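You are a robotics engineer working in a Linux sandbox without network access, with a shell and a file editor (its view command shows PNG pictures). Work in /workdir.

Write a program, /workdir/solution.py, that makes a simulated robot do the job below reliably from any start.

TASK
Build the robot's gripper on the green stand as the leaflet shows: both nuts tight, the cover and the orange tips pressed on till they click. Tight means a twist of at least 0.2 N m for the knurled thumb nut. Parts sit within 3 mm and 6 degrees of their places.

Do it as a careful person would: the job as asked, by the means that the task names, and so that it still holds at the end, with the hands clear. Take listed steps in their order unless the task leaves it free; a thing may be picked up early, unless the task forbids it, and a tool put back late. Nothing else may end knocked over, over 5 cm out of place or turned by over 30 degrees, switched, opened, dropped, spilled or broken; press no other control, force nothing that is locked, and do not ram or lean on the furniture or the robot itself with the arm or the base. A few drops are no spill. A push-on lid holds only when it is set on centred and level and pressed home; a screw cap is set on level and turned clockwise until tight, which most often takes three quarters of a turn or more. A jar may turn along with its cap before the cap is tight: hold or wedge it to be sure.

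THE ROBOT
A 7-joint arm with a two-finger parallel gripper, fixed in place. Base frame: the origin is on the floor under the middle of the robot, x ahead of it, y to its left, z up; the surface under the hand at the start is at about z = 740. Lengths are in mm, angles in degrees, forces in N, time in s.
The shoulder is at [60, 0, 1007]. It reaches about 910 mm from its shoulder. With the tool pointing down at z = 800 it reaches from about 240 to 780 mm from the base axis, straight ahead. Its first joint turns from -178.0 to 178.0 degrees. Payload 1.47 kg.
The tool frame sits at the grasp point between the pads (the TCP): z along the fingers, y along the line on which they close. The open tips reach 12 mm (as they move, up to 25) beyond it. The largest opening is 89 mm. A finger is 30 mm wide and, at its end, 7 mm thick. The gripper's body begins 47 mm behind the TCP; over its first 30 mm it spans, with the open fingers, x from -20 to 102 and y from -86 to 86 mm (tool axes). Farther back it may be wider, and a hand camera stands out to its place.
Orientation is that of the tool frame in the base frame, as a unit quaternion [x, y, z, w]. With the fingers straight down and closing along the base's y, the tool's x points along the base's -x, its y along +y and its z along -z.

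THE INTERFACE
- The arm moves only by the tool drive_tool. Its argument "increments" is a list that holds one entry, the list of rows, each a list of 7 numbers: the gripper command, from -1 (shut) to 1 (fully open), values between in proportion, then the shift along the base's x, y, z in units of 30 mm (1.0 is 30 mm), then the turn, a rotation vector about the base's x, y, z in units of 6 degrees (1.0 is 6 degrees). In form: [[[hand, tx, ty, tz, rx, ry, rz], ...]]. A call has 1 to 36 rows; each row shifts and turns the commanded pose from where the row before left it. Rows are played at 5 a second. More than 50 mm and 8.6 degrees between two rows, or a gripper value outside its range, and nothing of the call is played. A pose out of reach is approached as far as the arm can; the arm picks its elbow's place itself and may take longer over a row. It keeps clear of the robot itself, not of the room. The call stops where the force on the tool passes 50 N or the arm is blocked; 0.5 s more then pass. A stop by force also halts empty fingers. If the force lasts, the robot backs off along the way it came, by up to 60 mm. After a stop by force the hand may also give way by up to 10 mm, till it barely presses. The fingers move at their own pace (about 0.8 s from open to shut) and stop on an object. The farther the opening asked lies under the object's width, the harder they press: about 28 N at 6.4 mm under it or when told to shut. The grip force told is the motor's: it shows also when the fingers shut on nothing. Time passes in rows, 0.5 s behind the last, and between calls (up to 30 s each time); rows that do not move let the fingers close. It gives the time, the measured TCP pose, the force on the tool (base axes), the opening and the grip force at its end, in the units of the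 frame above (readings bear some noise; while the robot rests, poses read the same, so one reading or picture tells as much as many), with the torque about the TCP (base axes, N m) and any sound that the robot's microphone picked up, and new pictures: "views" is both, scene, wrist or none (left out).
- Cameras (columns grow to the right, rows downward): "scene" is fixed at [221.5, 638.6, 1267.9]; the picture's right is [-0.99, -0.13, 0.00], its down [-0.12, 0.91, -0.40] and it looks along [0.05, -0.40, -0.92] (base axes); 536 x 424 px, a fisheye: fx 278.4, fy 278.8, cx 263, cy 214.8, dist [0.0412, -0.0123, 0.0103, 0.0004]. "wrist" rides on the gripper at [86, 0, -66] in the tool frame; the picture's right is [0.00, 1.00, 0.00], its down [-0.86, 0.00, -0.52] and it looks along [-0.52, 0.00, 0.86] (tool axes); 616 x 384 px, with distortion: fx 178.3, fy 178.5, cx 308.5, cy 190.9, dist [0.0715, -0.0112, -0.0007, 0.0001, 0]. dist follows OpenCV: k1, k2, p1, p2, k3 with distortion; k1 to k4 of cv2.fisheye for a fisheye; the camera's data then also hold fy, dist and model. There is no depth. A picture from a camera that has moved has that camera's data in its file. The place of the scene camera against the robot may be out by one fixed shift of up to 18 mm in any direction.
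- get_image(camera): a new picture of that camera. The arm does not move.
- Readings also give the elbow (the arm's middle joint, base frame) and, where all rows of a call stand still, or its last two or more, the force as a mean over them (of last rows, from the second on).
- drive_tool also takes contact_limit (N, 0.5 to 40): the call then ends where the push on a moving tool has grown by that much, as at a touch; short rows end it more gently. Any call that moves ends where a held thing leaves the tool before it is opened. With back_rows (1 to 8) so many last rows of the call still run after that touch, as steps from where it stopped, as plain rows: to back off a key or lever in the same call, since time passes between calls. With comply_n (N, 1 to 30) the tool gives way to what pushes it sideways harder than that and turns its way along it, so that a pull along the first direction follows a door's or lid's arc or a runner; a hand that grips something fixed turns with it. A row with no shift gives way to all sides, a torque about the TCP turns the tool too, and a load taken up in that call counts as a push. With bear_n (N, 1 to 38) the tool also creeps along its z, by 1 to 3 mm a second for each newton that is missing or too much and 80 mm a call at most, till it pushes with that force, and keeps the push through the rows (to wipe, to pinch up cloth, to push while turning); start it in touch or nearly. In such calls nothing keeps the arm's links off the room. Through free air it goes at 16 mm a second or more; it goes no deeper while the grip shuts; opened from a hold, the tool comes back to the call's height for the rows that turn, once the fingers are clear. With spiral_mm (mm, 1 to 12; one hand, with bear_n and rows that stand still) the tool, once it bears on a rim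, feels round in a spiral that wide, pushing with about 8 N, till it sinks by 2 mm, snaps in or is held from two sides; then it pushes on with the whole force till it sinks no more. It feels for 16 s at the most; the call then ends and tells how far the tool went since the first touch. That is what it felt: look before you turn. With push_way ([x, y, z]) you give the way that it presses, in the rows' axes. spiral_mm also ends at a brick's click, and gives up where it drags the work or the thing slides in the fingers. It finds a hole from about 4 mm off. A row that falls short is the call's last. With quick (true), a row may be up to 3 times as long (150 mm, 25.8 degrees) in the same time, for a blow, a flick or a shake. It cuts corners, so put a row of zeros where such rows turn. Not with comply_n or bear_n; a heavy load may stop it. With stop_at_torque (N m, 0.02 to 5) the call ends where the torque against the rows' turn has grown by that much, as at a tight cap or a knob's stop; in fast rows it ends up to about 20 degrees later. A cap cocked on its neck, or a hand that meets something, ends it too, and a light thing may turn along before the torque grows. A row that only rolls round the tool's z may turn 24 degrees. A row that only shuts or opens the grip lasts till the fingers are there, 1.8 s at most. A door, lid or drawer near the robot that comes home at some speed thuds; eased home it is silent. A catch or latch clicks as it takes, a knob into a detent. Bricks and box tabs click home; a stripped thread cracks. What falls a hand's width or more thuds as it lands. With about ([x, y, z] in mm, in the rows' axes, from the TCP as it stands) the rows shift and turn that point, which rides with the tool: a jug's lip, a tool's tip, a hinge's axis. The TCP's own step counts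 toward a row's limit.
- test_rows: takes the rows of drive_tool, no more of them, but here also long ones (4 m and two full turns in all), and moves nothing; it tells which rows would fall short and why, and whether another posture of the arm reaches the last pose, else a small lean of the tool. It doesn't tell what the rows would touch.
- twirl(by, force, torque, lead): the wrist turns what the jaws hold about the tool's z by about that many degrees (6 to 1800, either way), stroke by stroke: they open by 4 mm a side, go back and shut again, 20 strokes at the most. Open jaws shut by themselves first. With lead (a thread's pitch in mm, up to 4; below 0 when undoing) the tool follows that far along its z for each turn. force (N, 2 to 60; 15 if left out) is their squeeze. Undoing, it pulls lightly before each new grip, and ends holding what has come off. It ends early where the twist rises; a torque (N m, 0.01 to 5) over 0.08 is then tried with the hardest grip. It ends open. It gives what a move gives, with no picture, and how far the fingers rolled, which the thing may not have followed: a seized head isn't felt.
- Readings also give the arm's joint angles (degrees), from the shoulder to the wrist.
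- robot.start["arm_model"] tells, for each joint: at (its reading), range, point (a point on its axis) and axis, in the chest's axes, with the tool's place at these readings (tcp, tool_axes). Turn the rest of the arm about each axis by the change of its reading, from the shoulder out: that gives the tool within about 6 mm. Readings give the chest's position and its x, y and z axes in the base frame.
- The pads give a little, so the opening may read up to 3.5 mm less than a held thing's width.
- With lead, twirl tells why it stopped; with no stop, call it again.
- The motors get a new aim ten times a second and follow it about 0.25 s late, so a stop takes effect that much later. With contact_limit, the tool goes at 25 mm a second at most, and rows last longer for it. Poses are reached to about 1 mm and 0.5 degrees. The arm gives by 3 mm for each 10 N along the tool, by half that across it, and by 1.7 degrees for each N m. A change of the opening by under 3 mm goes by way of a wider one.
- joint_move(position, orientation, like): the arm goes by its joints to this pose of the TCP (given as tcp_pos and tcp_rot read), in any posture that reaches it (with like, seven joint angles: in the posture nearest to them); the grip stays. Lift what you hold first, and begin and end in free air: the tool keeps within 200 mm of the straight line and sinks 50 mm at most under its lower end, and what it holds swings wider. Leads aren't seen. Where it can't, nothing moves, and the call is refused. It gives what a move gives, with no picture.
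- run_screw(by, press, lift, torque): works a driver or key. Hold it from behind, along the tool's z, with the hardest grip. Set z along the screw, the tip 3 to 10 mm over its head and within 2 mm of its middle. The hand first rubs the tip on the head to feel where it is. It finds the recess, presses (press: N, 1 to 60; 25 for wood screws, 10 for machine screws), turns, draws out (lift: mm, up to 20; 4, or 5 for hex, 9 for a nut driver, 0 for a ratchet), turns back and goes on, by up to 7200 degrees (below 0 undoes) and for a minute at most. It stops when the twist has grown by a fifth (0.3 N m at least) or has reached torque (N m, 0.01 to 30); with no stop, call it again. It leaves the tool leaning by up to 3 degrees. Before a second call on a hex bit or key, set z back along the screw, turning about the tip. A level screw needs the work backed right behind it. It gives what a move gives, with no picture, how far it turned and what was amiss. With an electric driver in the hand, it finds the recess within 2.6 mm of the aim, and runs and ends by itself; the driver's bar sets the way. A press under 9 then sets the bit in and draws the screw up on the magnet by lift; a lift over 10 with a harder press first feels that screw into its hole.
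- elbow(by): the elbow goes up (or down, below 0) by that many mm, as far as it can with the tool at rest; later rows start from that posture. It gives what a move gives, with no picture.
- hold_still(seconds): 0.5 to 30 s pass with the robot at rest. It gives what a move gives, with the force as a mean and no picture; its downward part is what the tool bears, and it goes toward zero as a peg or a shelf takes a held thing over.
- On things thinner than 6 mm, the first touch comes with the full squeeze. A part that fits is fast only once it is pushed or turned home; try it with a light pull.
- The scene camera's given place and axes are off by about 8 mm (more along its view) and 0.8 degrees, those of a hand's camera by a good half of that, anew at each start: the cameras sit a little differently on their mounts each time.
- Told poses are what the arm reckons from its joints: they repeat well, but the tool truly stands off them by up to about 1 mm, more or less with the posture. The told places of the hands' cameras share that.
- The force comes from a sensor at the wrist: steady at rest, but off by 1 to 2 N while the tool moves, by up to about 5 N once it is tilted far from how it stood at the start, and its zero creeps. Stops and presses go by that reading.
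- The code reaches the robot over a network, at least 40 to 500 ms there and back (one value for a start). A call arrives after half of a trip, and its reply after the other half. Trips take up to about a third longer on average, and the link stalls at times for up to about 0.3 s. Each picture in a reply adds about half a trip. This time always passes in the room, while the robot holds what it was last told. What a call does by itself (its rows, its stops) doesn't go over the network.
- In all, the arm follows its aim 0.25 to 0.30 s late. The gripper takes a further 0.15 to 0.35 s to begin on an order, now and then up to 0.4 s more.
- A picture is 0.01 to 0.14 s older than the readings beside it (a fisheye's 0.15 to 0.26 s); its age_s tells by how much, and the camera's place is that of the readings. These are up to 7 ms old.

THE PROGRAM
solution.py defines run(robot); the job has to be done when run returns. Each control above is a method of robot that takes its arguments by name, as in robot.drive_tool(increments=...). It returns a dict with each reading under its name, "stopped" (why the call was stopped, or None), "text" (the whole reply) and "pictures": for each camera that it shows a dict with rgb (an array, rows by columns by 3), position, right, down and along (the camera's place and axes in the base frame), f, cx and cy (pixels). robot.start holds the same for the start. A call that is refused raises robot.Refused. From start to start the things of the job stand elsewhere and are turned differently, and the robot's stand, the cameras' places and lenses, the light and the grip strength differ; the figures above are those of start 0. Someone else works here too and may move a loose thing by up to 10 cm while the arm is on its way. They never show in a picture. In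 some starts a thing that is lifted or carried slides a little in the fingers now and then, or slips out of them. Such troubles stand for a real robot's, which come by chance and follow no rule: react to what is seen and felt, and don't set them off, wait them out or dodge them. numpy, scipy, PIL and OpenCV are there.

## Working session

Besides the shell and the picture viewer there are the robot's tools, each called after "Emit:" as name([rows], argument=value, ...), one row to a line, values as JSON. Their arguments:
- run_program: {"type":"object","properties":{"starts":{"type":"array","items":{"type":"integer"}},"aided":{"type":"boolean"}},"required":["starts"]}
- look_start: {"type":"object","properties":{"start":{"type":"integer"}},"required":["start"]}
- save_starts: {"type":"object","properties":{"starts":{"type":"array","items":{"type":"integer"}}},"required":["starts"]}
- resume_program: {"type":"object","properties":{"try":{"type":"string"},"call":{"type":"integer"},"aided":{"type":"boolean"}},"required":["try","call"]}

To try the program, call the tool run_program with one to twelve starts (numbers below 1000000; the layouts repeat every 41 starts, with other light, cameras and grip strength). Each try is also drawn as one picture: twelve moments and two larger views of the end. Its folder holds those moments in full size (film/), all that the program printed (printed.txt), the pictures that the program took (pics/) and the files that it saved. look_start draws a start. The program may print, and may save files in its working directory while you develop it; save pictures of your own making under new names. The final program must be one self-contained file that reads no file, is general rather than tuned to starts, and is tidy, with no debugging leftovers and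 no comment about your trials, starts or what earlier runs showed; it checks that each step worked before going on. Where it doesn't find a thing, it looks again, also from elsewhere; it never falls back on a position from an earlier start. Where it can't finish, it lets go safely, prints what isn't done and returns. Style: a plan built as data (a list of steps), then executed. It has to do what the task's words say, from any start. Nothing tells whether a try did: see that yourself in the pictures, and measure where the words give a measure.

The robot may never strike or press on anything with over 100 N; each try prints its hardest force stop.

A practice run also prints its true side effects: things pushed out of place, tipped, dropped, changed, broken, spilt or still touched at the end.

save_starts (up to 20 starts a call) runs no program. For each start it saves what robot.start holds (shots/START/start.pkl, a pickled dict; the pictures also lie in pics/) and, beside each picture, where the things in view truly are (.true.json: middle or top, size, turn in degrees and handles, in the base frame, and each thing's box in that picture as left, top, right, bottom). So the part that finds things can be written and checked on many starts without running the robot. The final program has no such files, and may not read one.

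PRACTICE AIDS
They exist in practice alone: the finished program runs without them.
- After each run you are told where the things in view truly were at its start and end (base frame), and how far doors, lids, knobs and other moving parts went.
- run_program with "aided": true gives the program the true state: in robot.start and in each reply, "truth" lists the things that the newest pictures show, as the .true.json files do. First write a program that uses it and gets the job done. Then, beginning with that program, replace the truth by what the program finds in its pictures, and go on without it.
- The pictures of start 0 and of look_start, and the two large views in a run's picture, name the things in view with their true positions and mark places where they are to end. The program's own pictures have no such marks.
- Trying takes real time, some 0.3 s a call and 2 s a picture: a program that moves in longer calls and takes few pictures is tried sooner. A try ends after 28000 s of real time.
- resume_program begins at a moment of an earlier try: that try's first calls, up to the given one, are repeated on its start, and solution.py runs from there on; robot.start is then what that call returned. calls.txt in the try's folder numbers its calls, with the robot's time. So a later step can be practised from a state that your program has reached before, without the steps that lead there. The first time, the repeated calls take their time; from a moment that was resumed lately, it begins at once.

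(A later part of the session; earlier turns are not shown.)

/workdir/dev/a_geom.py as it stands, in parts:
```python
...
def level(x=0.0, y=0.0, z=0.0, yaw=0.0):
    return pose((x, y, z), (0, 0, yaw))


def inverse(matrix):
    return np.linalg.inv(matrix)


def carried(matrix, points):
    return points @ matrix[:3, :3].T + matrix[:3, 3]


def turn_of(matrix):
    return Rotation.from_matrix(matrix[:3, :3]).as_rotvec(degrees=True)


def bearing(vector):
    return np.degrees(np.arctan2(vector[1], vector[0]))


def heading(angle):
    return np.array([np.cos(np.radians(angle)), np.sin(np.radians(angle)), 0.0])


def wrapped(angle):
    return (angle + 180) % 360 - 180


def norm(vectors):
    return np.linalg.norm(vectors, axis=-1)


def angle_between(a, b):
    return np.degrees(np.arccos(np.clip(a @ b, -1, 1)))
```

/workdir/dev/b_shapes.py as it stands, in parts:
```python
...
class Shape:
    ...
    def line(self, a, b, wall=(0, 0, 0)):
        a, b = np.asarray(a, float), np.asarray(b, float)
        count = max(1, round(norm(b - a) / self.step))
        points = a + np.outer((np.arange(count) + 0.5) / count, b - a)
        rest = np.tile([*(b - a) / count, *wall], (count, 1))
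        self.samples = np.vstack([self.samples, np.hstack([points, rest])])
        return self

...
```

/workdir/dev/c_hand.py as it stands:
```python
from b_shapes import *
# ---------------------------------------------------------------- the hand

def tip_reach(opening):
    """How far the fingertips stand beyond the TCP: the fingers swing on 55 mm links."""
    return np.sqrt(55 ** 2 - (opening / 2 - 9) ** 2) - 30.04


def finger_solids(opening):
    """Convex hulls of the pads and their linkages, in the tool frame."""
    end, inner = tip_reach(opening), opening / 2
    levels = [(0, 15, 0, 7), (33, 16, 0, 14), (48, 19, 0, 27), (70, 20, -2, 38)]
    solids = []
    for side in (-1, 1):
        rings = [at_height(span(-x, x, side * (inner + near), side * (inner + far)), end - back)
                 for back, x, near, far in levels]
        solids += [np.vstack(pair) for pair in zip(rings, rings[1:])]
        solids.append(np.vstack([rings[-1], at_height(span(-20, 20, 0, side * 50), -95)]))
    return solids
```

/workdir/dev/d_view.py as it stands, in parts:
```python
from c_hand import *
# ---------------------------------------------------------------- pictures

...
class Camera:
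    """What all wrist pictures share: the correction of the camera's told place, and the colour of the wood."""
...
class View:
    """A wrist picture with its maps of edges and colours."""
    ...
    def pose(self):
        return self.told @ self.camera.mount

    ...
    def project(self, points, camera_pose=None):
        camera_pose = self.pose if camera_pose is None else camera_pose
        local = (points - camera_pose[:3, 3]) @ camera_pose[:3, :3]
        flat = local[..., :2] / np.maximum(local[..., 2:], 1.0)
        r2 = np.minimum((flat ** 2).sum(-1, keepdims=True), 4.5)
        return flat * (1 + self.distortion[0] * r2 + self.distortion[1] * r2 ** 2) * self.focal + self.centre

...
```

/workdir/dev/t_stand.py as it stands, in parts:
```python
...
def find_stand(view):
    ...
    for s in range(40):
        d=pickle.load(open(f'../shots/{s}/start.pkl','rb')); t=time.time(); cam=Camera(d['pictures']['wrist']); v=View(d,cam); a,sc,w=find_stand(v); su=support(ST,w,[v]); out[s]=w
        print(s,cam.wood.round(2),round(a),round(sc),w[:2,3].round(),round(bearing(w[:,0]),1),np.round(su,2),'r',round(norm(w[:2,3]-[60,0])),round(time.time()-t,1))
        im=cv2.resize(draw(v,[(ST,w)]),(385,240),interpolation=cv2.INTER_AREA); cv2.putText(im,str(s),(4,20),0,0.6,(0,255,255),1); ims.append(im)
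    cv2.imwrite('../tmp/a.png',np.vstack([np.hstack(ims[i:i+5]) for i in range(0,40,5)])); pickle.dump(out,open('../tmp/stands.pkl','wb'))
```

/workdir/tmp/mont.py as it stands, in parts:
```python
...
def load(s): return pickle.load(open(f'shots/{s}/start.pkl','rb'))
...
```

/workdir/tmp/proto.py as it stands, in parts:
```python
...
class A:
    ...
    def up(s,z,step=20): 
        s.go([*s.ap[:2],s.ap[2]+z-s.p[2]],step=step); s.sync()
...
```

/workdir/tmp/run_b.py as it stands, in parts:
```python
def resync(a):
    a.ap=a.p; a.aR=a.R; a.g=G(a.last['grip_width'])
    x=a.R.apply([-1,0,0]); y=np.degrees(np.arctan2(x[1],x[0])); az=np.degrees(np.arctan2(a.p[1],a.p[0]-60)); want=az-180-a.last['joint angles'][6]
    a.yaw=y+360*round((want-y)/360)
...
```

View /workdir/tmp/a.png

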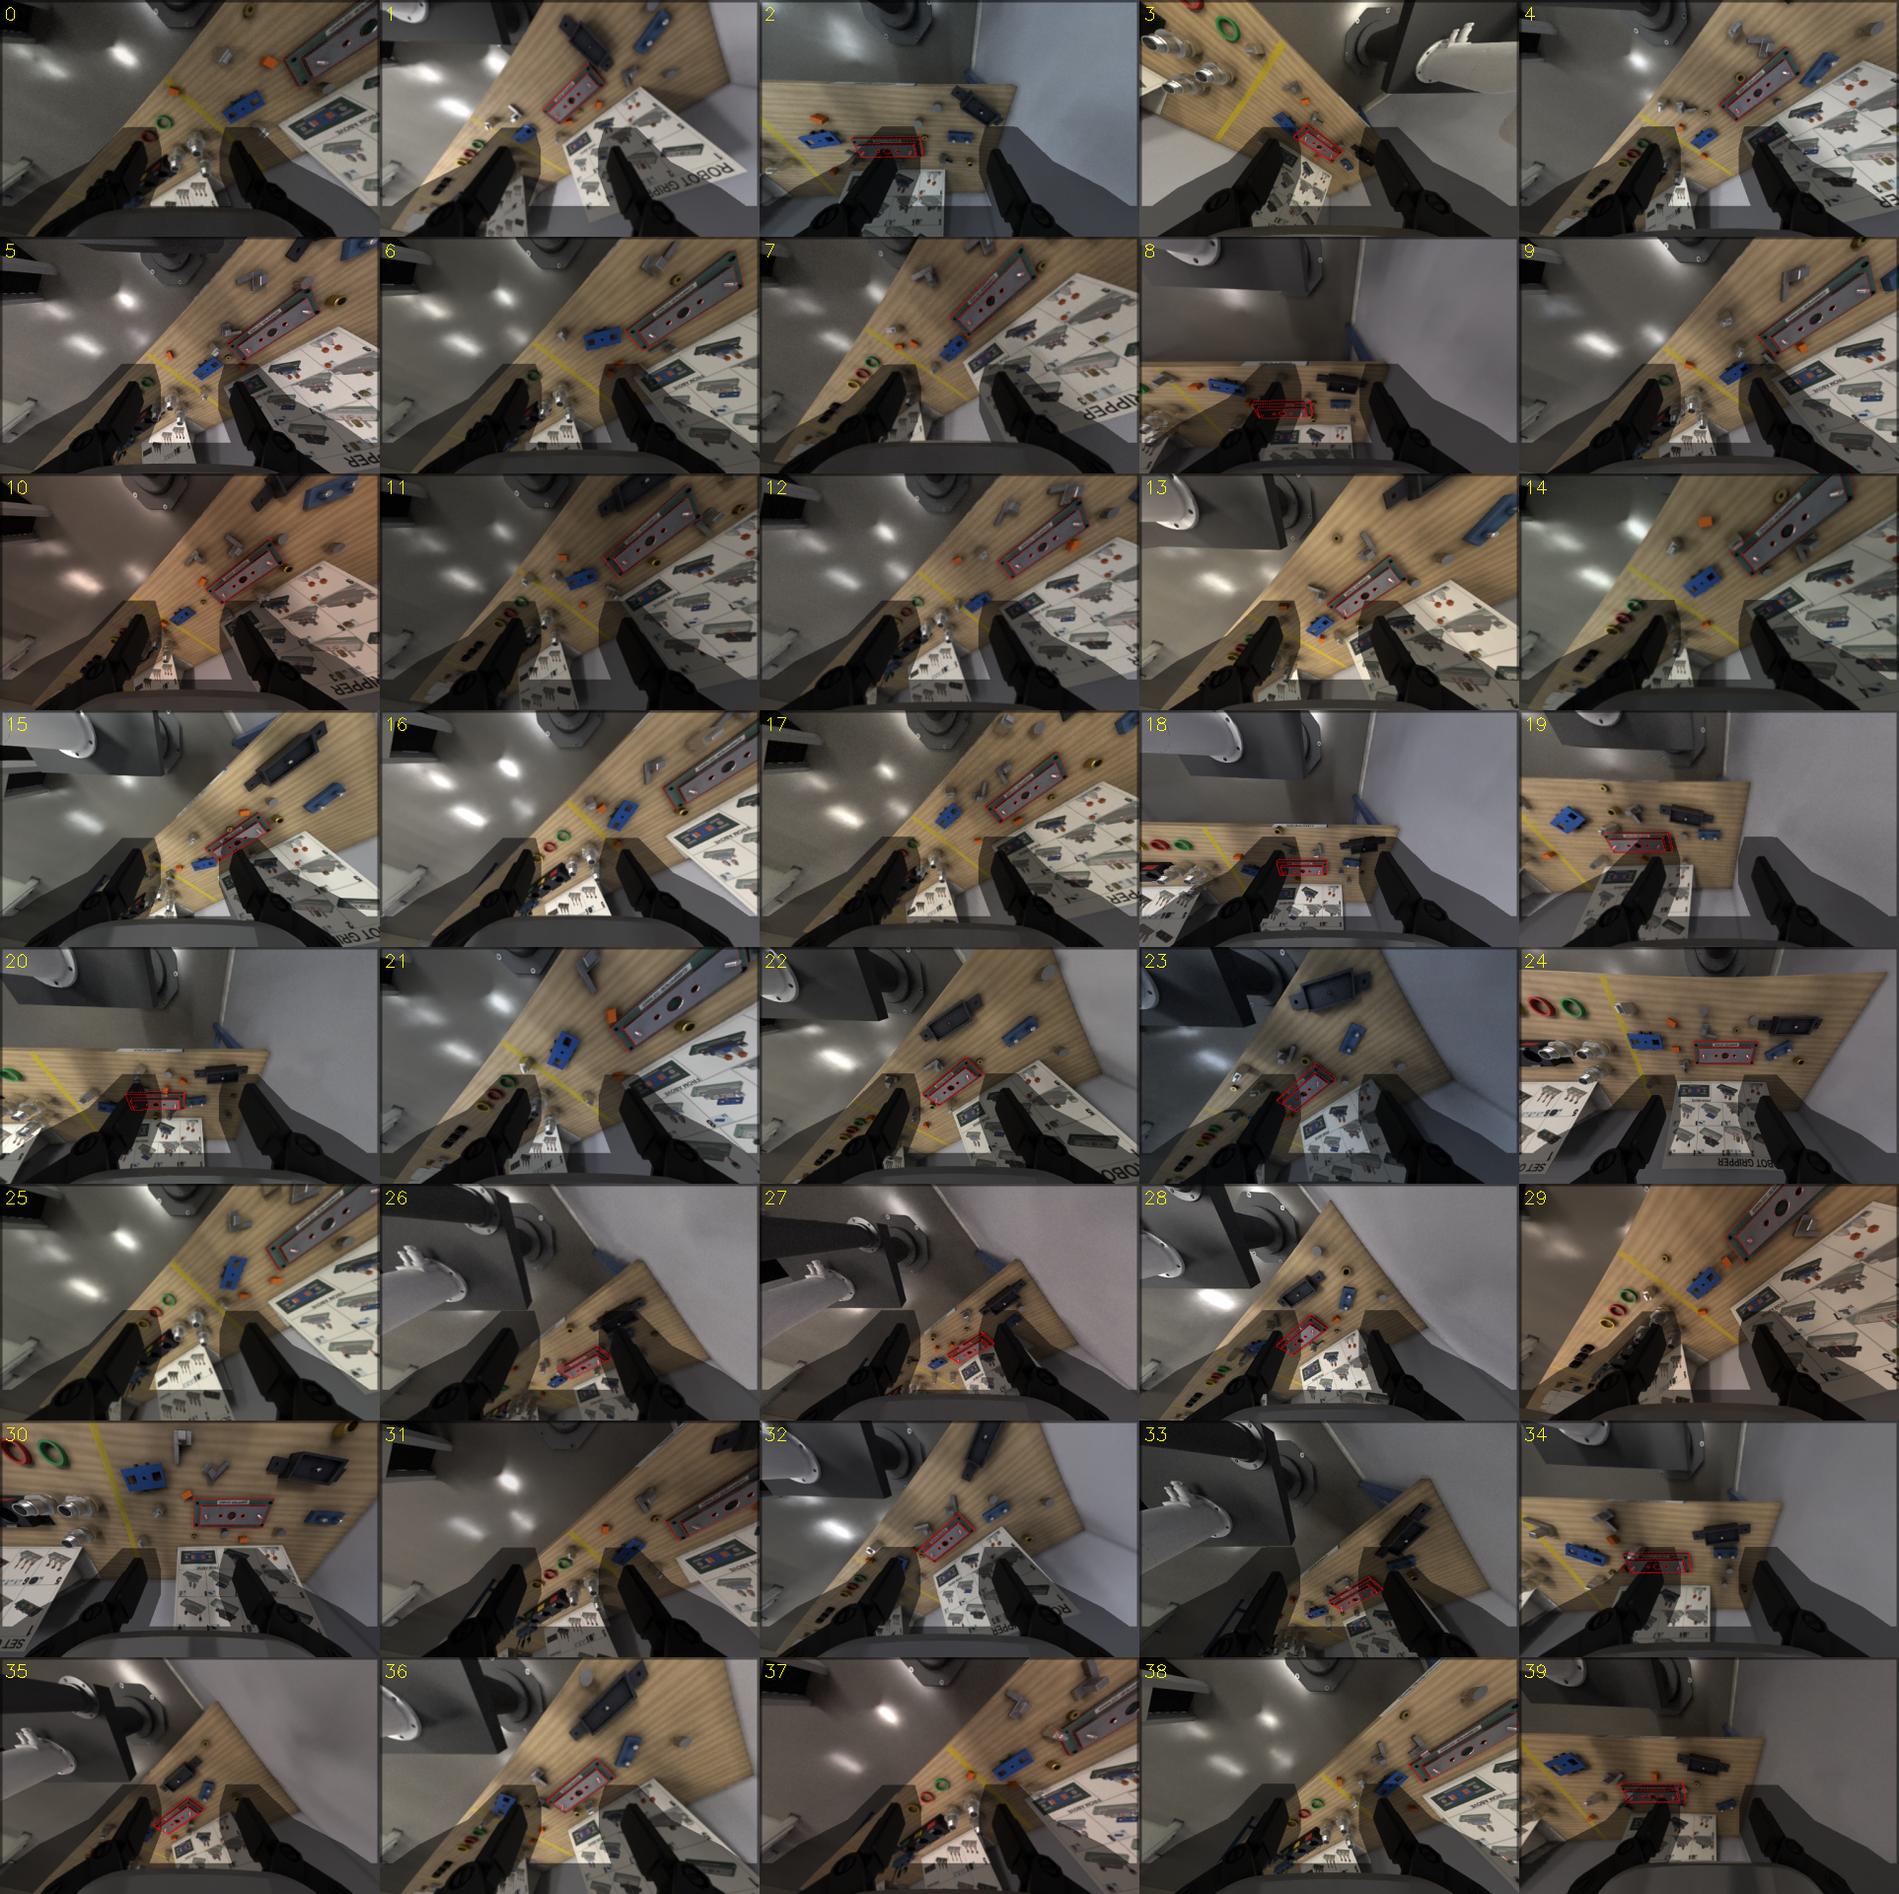

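```bash
cd /workdir/dev && cat > t_ortho.py <<'EOF'
from d_view import *
import pickle
S=pickle.load(open('../tmp/stands.pkl','rb')); ims=[]
for s in range(40):
    d=pickle.load(open(f'../shots/{s}/start.pkl','rb')); v=View(d,Camera(d['pictures']['wrist'])); w=S[s]
    if w[:2,1]@(w[:2,3]-[60,0])<0: w=w@level(yaw=180)
    P=np.stack(np.meshgrid(np.arange(-640,640,4.),np.arange(440,-360,-4.),[0]),-1)[:,:,0]; uv=v.project(carried(w,P)).astype(np.float32)
    im=cv2.remap(v.rgb[:,:,::-1].copy(),uv,None,cv2.INTER_LINEAR)
    for x in (-400,400): cv2.line(im,((x+640)//4,0),((x+640)//4,199),(0,0,255))
    for y in (-240,150,350): cv2.line(im,(0,(440-y)//4),(319,(440-y)//4),(0,0,255))
    q=carried(inverse(w),np.array(d['tcp_pos'])); cv2.drawMarker(im,(int((q[0]+640)/4),int((440-q[1])/4)),(0,255,0),markerSize=8)
    cv2.putText(im,str(s),(4,20),0,0.6,(0,255,255),1); ims.append(im); print(s,d['joint angles'],d['elbow'],carried(inverse(w),np.array([60,0,0]))[:2].round())
cv2.imwrite('../tmp/a.png',np.vstack([np.hstack(ims[i:i+5]) for i in range(0,40,5)]))
print(d['arm_model'])
EOF
python t_ortho.py
```

```text
0 [88.4, -40.9, -61.9, 124.6, -36.0, 80.0, -139.1] [101.1, -175.0, 1244.9] [  96. -493.]
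1 [63.7, -3.4, 0.6, 98.6, 0.0, 84.7, -115.6] [75.0, 31.9, 1303.0] [ 104. -493.]
2 [49.0, -5.7, 0.8, 116.1, 0.0, 69.6, -130.3] [74.9, 18.0, 1304.0] [  99. -540.]
3 [-81.8, -23.6, -1.6, 117.6, -0.6, 86.1, 96.8] [49.0, 68.1, 1295.7] [ -26. -545.]
4 [52.8, -3.3, 1.0, 105.8, 0.1, 77.5, -126.3] [81.0, 29.1, 1303.0] [ 159. -592.]
5 [61.1, -39.2, -25.1, 133.7, -15.7, 83.0, -136.9] [8.1, -140.9, 1264.0] [  59. -500.]
6 [91.6, -37.7, -56.2, 123.4, -30.9, 81.2, -133.0] [108.0, -154.7, 1257.1] [  54. -546.]
7 [42.5, 2.0, 1.7, 97.2, 0.0, 80.8, -135.8] [105.0, 44.1, 1298.2] [ 117. -539.]
8 [56.3, -28.4, 0.0, 138.5, 0.0, 69.9, -123.8] [7.9, -77.9, 1290.0] [  59. -582.]
9 [92.5, -36.5, -61.6, 123.0, -32.3, 78.4, -136.3] [113.0, -152.0, 1257.1] [   3. -540.]
10 [44.2, -12.9, -6.7, 115.5, -1.6, 77.4, -142.0] [53.8, -14.9, 1304.1] [  18. -595.]
11 [49.0, -13.5, -13.3, 112.9, -3.1, 80.3, -143.4] [56.9, -22.2, 1304.1] [ 115. -546.]
12 [80.4, -43.5, -41.6, 119.1, -27.2, 95.5, -135.2] [64.9, -177.1, 1247.1] [  64. -493.]
13 [67.4, -20.7, 2.5, 131.9, 0.9, 68.7, -110.6] [37.1, -49.1, 1300.0] [ 163. -492.]
14 [22.3, 1.0, 8.7, 109.9, -0.2, 69.1, -148.9] [110.0, 29.1, 1298.8] [  60. -547.]
15 [63.2, -27.3, 1.1, 128.1, 0.5, 79.2, -115.8] [19.9, -78.1, 1291.1] [ 111. -592.]
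16 [71.4, -48.9, -45.4, 126.8, -32.4, 91.8, -143.2] [33.0, -197.8, 1227.0] [ 115. -495.]
17 [69.3, -37.1, -35.9, 119.4, -20.7, 92.0, -141.4] [38.0, -145.0, 1266.0] [  13. -496.]
18 [66.5, -28.3, 0.3, 125.8, 0.1, 82.4, -113.2] [22.9, -85.0, 1289.8] [ 173. -524.]
19 [48.8, -26.6, 0.9, 126.1, 0.4, 80.5, -130.5] [4.0, -63.1, 1293.0] [ -34. -438.]
20 [66.3, -23.7, -1.0, 129.2, -0.5, 74.5, -114.5] [33.0, -63.8, 1296.0] [ 170. -471.]
21 [36.0, 2.3, 4.1, 109.8, -0.2, 67.9, -139.8] [109.9, 40.9, 1298.1] [ 171. -598.]
22 [71.6, -6.7, 2.0, 114.1, 0.2, 72.5, -106.5] [64.1, 18.0, 1304.0] [  61. -548.]
23 [75.4, -0.8, 1.0, 109.9, 0.0, 70.9, -103.6] [70.9, 47.0, 1300.9] [   2. -498.]
24 [66.3, -49.5, -44.3, 119.1, -32.5, 99.2, -151.9] [14.0, -196.0, 1226.0] [  20. -438.]
25 [84.4, -41.8, -49.8, 116.6, -30.8, 93.0, -138.8] [82.9, -173.0, 1248.0] [ 116. -494.]
26 [95.8, -21.5, 0.6, 133.3, 0.4, 68.3, -83.6] [64.9, -58.0, 1298.9] [  19. -591.]
27 [99.4, -7.8, 1.9, 107.7, 0.2, 80.1, -78.7] [55.9, 12.0, 1304.0] [ 122. -640.]
28 [85.9, 1.7, 0.3, 103.7, 0.0, 74.6, -93.9] [63.8, 60.9, 1298.0] [   2. -499.]
29 [32.1, 0.6, 1.7, 104.5, 0.0, 74.9, -146.2] [106.2, 30.9, 1299.1] [ 117. -495.]
30 [75.1, -48.2, -57.9, 117.0, -39.3, 92.8, -154.0] [51.8, -203.9, 1223.0] [  72. -426.]
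31 [82.5, -44.8, -56.2, 124.1, -36.0, 85.8, -141.1] [78.9, -190.0, 1235.1] [  66. -603.]
32 [75.6, -4.2, 2.3, 101.6, 0.1, 82.6, -102.1] [66.0, 29.8, 1303.1] [ 118. -488.]
33 [94.7, -23.2, 0.5, 133.5, 0.2, 69.7, -84.9] [64.8, -66.9, 1296.9] [  50. -617.]
34 [55.8, -28.4, -0.2, 133.9, -0.1, 74.4, -124.3] [7.9, -77.1, 1289.9] [  71. -429.]
35 [97.8, -2.4, 0.3, 108.2, 0.0, 74.2, -82.0] [53.9, 39.9, 1301.9] [  70. -496.]
36 [79.4, -6.5, 2.1, 116.8, 0.3, 69.6, -98.6] [62.0, 18.9, 1303.9] [ 165. -500.]
37 [58.0, -18.2, -36.5, 121.5, -11.2, 73.6, -154.0] [58.8, -60.0, 1298.9] [ 162. -605.]
38 [83.0, -47.2, -51.3, 127.8, -35.0, 86.9, -135.2] [77.0, -196.1, 1229.8] [  60. -597.]
39 [58.5, -14.7, 3.3, 117.8, 0.9, 76.9, -118.5] [45.0, -19.1, 1304.0] [ 122. -416.]
{'at': [58.49, -14.71, 3.28, 117.75, 0.86, 76.91, -118.54], 'range': [[-175.0, 175.0], [-116.0, 118.0], [-175.0, 175.0], [-3.0, 181.0], [-175.0, 175.0], [-95.0, 178.0], [-175.0, 175.0]], 'point': [[60.0, 0.0, 0.0], [60.0, 0.0, 0.0], [21.1, -63.4, 283.4], [45.1, -18.6, 296.7], [211.8, 290.4, 294.8], [211.8, 290.4, 294.8], [248.1, 357.2, 197.8]], 'axis': [[0.0, 0.0, 1.0], [-0.8525, 0.5227, 0.0], [-0.1327, -0.2164, 0.9672], [-0.8801, 0.4747, -0.0145], [0.4653, 0.8558, -0.2261], [-0.8785, 0.4777, 0.0001], [0.0001, 0.0004, -1.0]], 'slides': [False, False, False, False, False, False, False], 'tcp': [248.1, 357.3, 48.0], 'tool_axes': [[-1.0, -0.0002, -0.0001], [-0.0002, 1.0, 0.0004], [0.0001, 0.0004, -1.0]]}
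```

View /workdir/tmp/a.png

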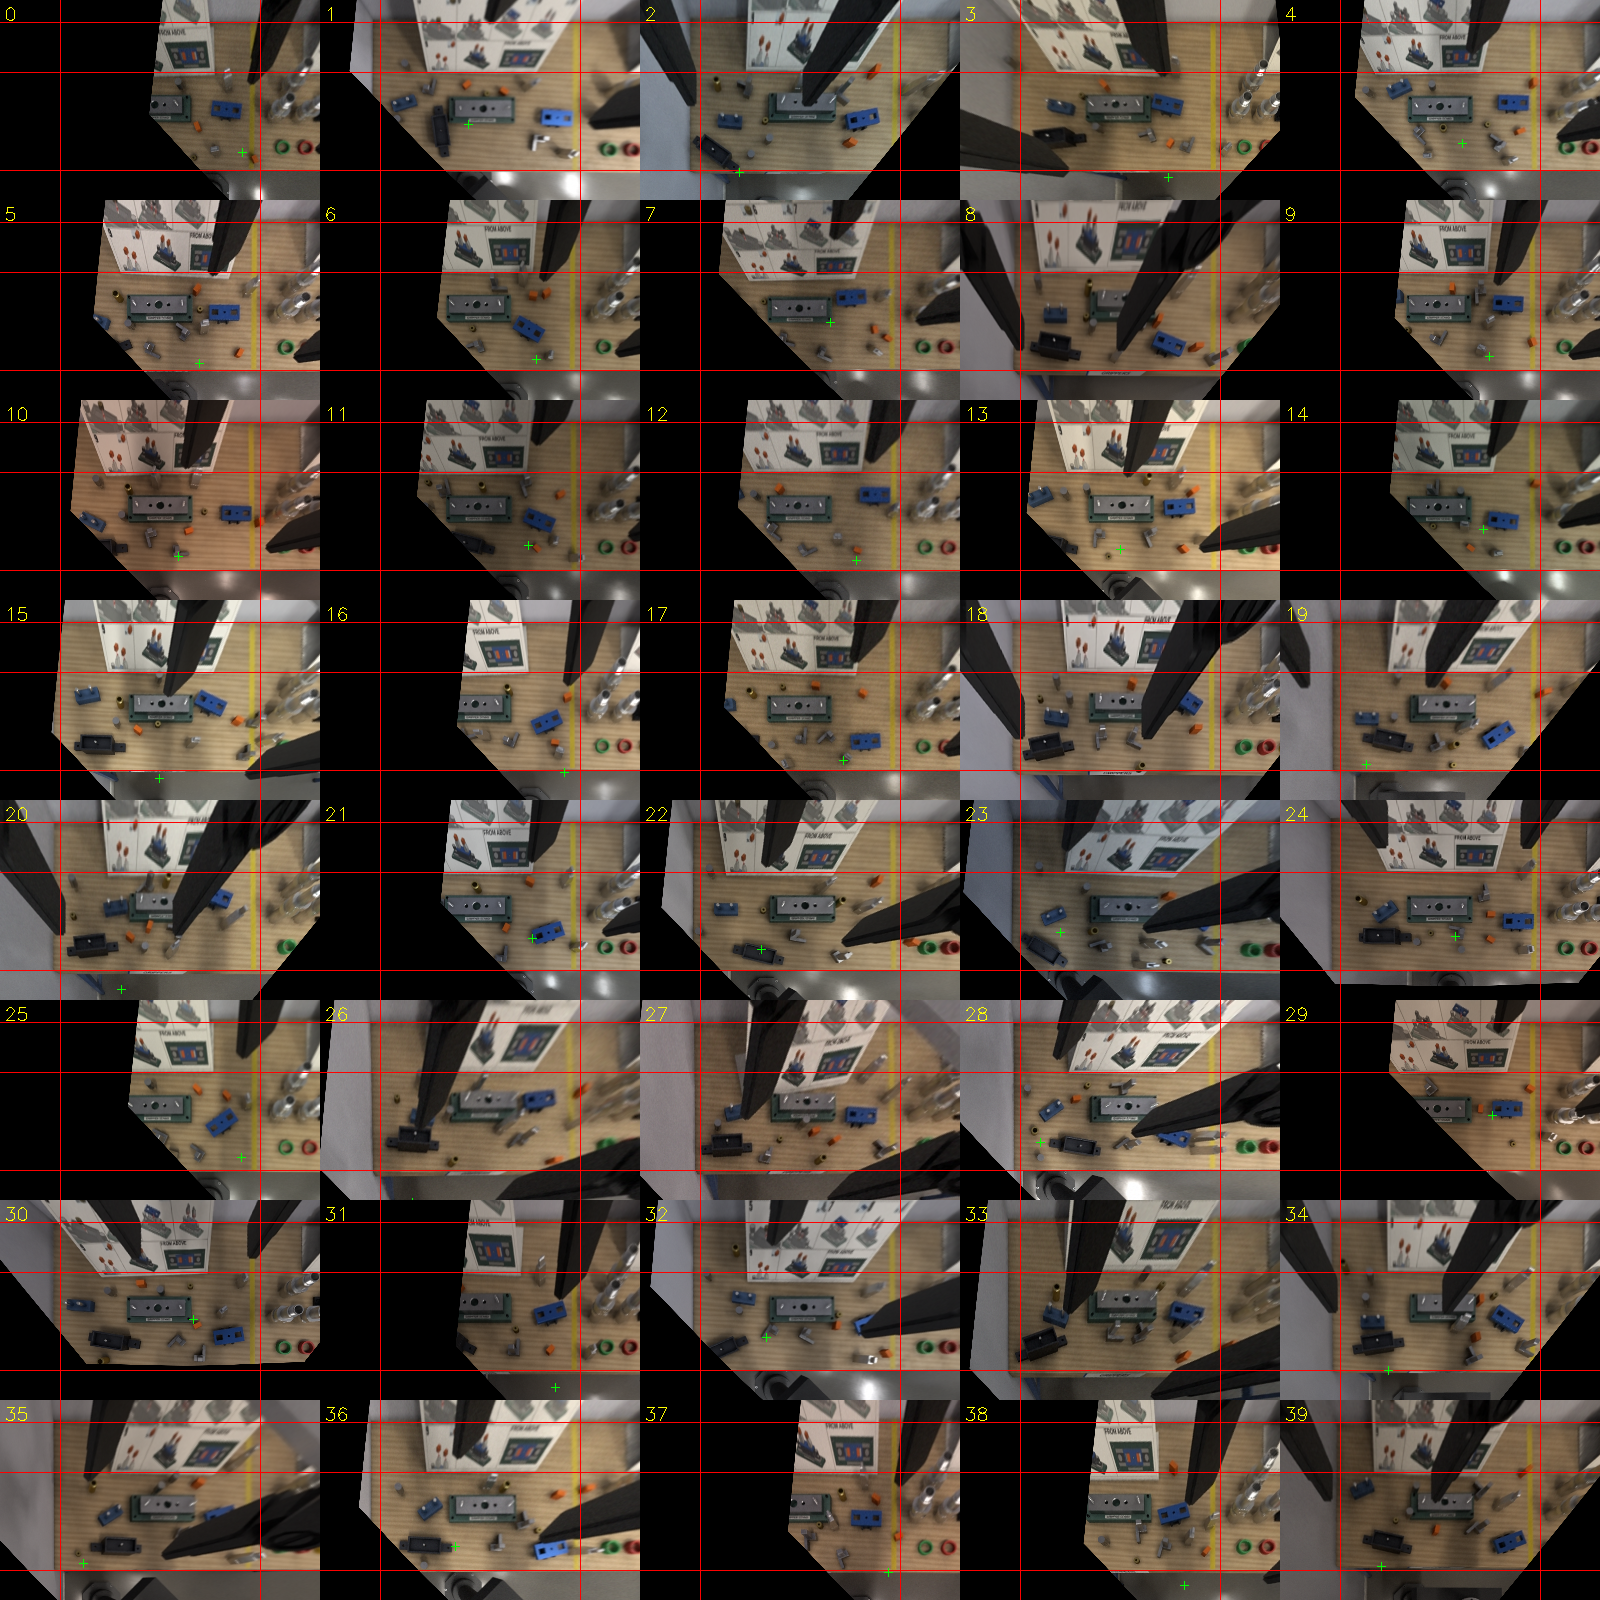

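```bash
cd /workdir/dev && cat > e_arm.py <<'EOF'
from d_view import *
# ---------------------------------------------------------------- the arm

DOWN = pose(turn=(0, 180, 0))


def tool_pose(at, yaw, lean=(0, 0, 0)):
    """The tool pointing down with its camera opposite the yaw's heading, then leant by a level rotation vector."""
    return pose(at, lean) @ level(yaw=yaw) @ DOWN


def lean_toward(direction, angle):
    """The lean that swings the fingertips toward a heading."""
    return heading(direction - 90) * angle


def split(tool):
    """The yaw and lean of a tool pose."""
    axis = np.cross(-UP, tool[:3, 2])
    lean = axis / max(norm(axis), 1e-9) * angle_between(-UP, tool[:3, 2])
    return bearing(pose(turn=-lean)[:3, :3] @ -tool[:3, 0]), lean


class Arm:
    """Moves and readings. Every move is sent as steps from the measured pose."""

    def __init__(self, robot):
        self.robot = robot
        self.reading = robot.start
        self.shoulder = np.array(robot.start["chest position"]) + robot.start["arm_model"]["point"][0]
        self.camera = Camera(robot.start["pictures"]["wrist"])
        self.order = self.opening

    @property
    def tool(self):
        return pose(self.reading["tcp_pos"], Rotation.from_quat(self.reading["tcp_rot"]).as_rotvec(degrees=True))

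    @property
    def opening(self):
        return self.reading["grip_width"]

    def azimuth(self, point):
        return bearing(point[:2] - self.shoulder[:2])

    def distance(self, point):
        return norm(point[:2] - self.shoulder[:2])

    def spin(self, tool):
        """The last joint's angle for a tool pose, with the elbow up."""
        return wrapped(self.azimuth(tool[:3, 3]) - 180 - split(tool)[0])

    def line(self, start, goal, pace=40.0, twist=7.0, start_spin=None):
        """Evenly spaced poses after the start up to the goal; the wrist turns the way that its joint allows."""
        (yaw0, lean0), (yaw1, lean1) = split(start), split(goal)
        spin0 = self.spin(start)
        if start_spin is not None:
            spin0 = start_spin + wrapped(spin0 - start_spin)
        turn = wrapped(self.azimuth(goal[:3, 3]) - self.azimuth(start[:3, 3])) - self.spin(goal) + spin0
        turn = wrapped(yaw1 - yaw0) + 360 * round((turn - wrapped(yaw1 - yaw0)) / 360)
        shift = goal[:3, 3] - start[:3, 3]
        count = int(max(norm(shift) / pace, (abs(turn) + norm(lean1 - lean0)) / twist)) + 1
        return [tool_pose(start[:3, 3] + shift * t, yaw0 + turn * t, lean0 + (lean1 - lean0) * t)
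                for t in np.arange(1, count + 1) / count]

    def rows(self, poses):
        grip = float(np.clip(self.order / 44.5 - 1, -1, 1))
        return [[grip, *map(float, (b - a)[:3, 3] / 30), *map(float, turn_of(b @ inverse(a)) / 6)]
                for a, b in zip([self.tool, *poses], poses)]

    def follow(self, poses, **options):
        """Plays the poses; false if the move was stopped."""
        rows = self.rows(poses)
        for first in range(0, len(rows), 36):
            self.reading = self.robot.drive_tool(increments=[rows[first:first + 36]], **options)
            if self.reading["stopped"]:
                return False
        return True

    def move(self, goal, pace=40.0, **options):
        return self.follow(self.line(self.tool, goal, pace, start_spin=self.reading["joint angles"][6]), **options)

    def look(self):
        self.follow([self.tool] * 2, views="wrist")
        return View(self.reading, self.camera)
EOF
cat > /workdir/solution.py <<'EOF'
import sys; sys.path.insert(0,'/workdir/dev')
from e_arm import *
from t_stand import find_stand
import pickle,time
def run(robot):
    a=Arm(robot); S=find_stand(View(robot.start,a.camera))[2]; out=[]
    if S[:2,1]@(S[:2,3]-a.shoulder[:2])<0: S=S@level(yaw=180)
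    def shot(tag):
        a.look(); r=a.reading; out.append(dict(tag=tag,pictures={'wrist':dict(r['pictures']['wrist'])},**{k:r.get(k) for k in ('tcp_pos','tcp_rot','grip_width','joint angles','truth','elbow')})); print(tag,r['time'],r['joint angles'],r['elbow'],r['stopped'])
    def go(T):
        if not a.move(T): print('STOP',a.reading['stopped'])
        e=norm(a.tool[:3,3]-T[:3,3])
        if e>3: print('short',e)
    out.append(dict(tag='start',pictures={'wrist':dict(robot.start['pictures']['wrist'])},**{k:robot.start.get(k) for k in ('tcp_pos','tcp_rot','grip_width','joint angles','truth','elbow','chest position','arm_model')}))
    p=carried(S,np.array([0,-60,260.])); j=a.reading['joint angles'][6]; a.order=8
    go(tool_pose(p,a.azimuth(p)-180-np.clip(j,-130,130)))
    go(tool_pose(p,a.azimuth(p)-180,lean_toward(a.azimuth(p),15)))
    r=robot.elbow(by=300); a.reading=r; shot('over')
    for spin,z in ((0,150),(-120,110),(-60,150),(120,110),(60,150)):
        yaw=a.azimuth(S[:3,3])-180-spin; p=carried(S,np.array([0,0,z]))+heading(yaw)*50
        go(tool_pose(p,yaw)); shot('cal')
    for x,y in [(-120,-130),(-290,-130),(-290,60),(-120,60),(50,60),(220,60),(390,60),(390,-130),(220,-130),(50,-130)]:
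        eye=carried(S,np.array([x,y,240.])); az=a.azimuth(eye); d=a.distance(eye); t=np.clip((d-400)/6,0,31)
        T=tool_pose((0,0,0),az-180,lean_toward(az,t)); T[:3,3]=eye-carried(T,np.array([86,0,-66.]))
        T[:3,3]+=heading(az)*max(0,280-a.distance(T[:3,3]))
        go(T); shot('survey')
    p=carried(S,np.array([0,0,150.])); az=a.azimuth(p)
    for tgt in (tool_pose(a.shoulder+heading(az)*800+[0,0,-200],az-180),tool_pose(a.shoulder+heading(az)*150+[0,0,-200],az-180),tool_pose(p,az-180)):
        r=robot.test_rows(increments=[a.rows(a.line(a.tool,tgt))]); print({k:v for k,v in r.items() if k not in ('pictures','truth')})
    pickle.dump(out,open('data.pkl','wb'))
EOF
```

```text
(no output)
```

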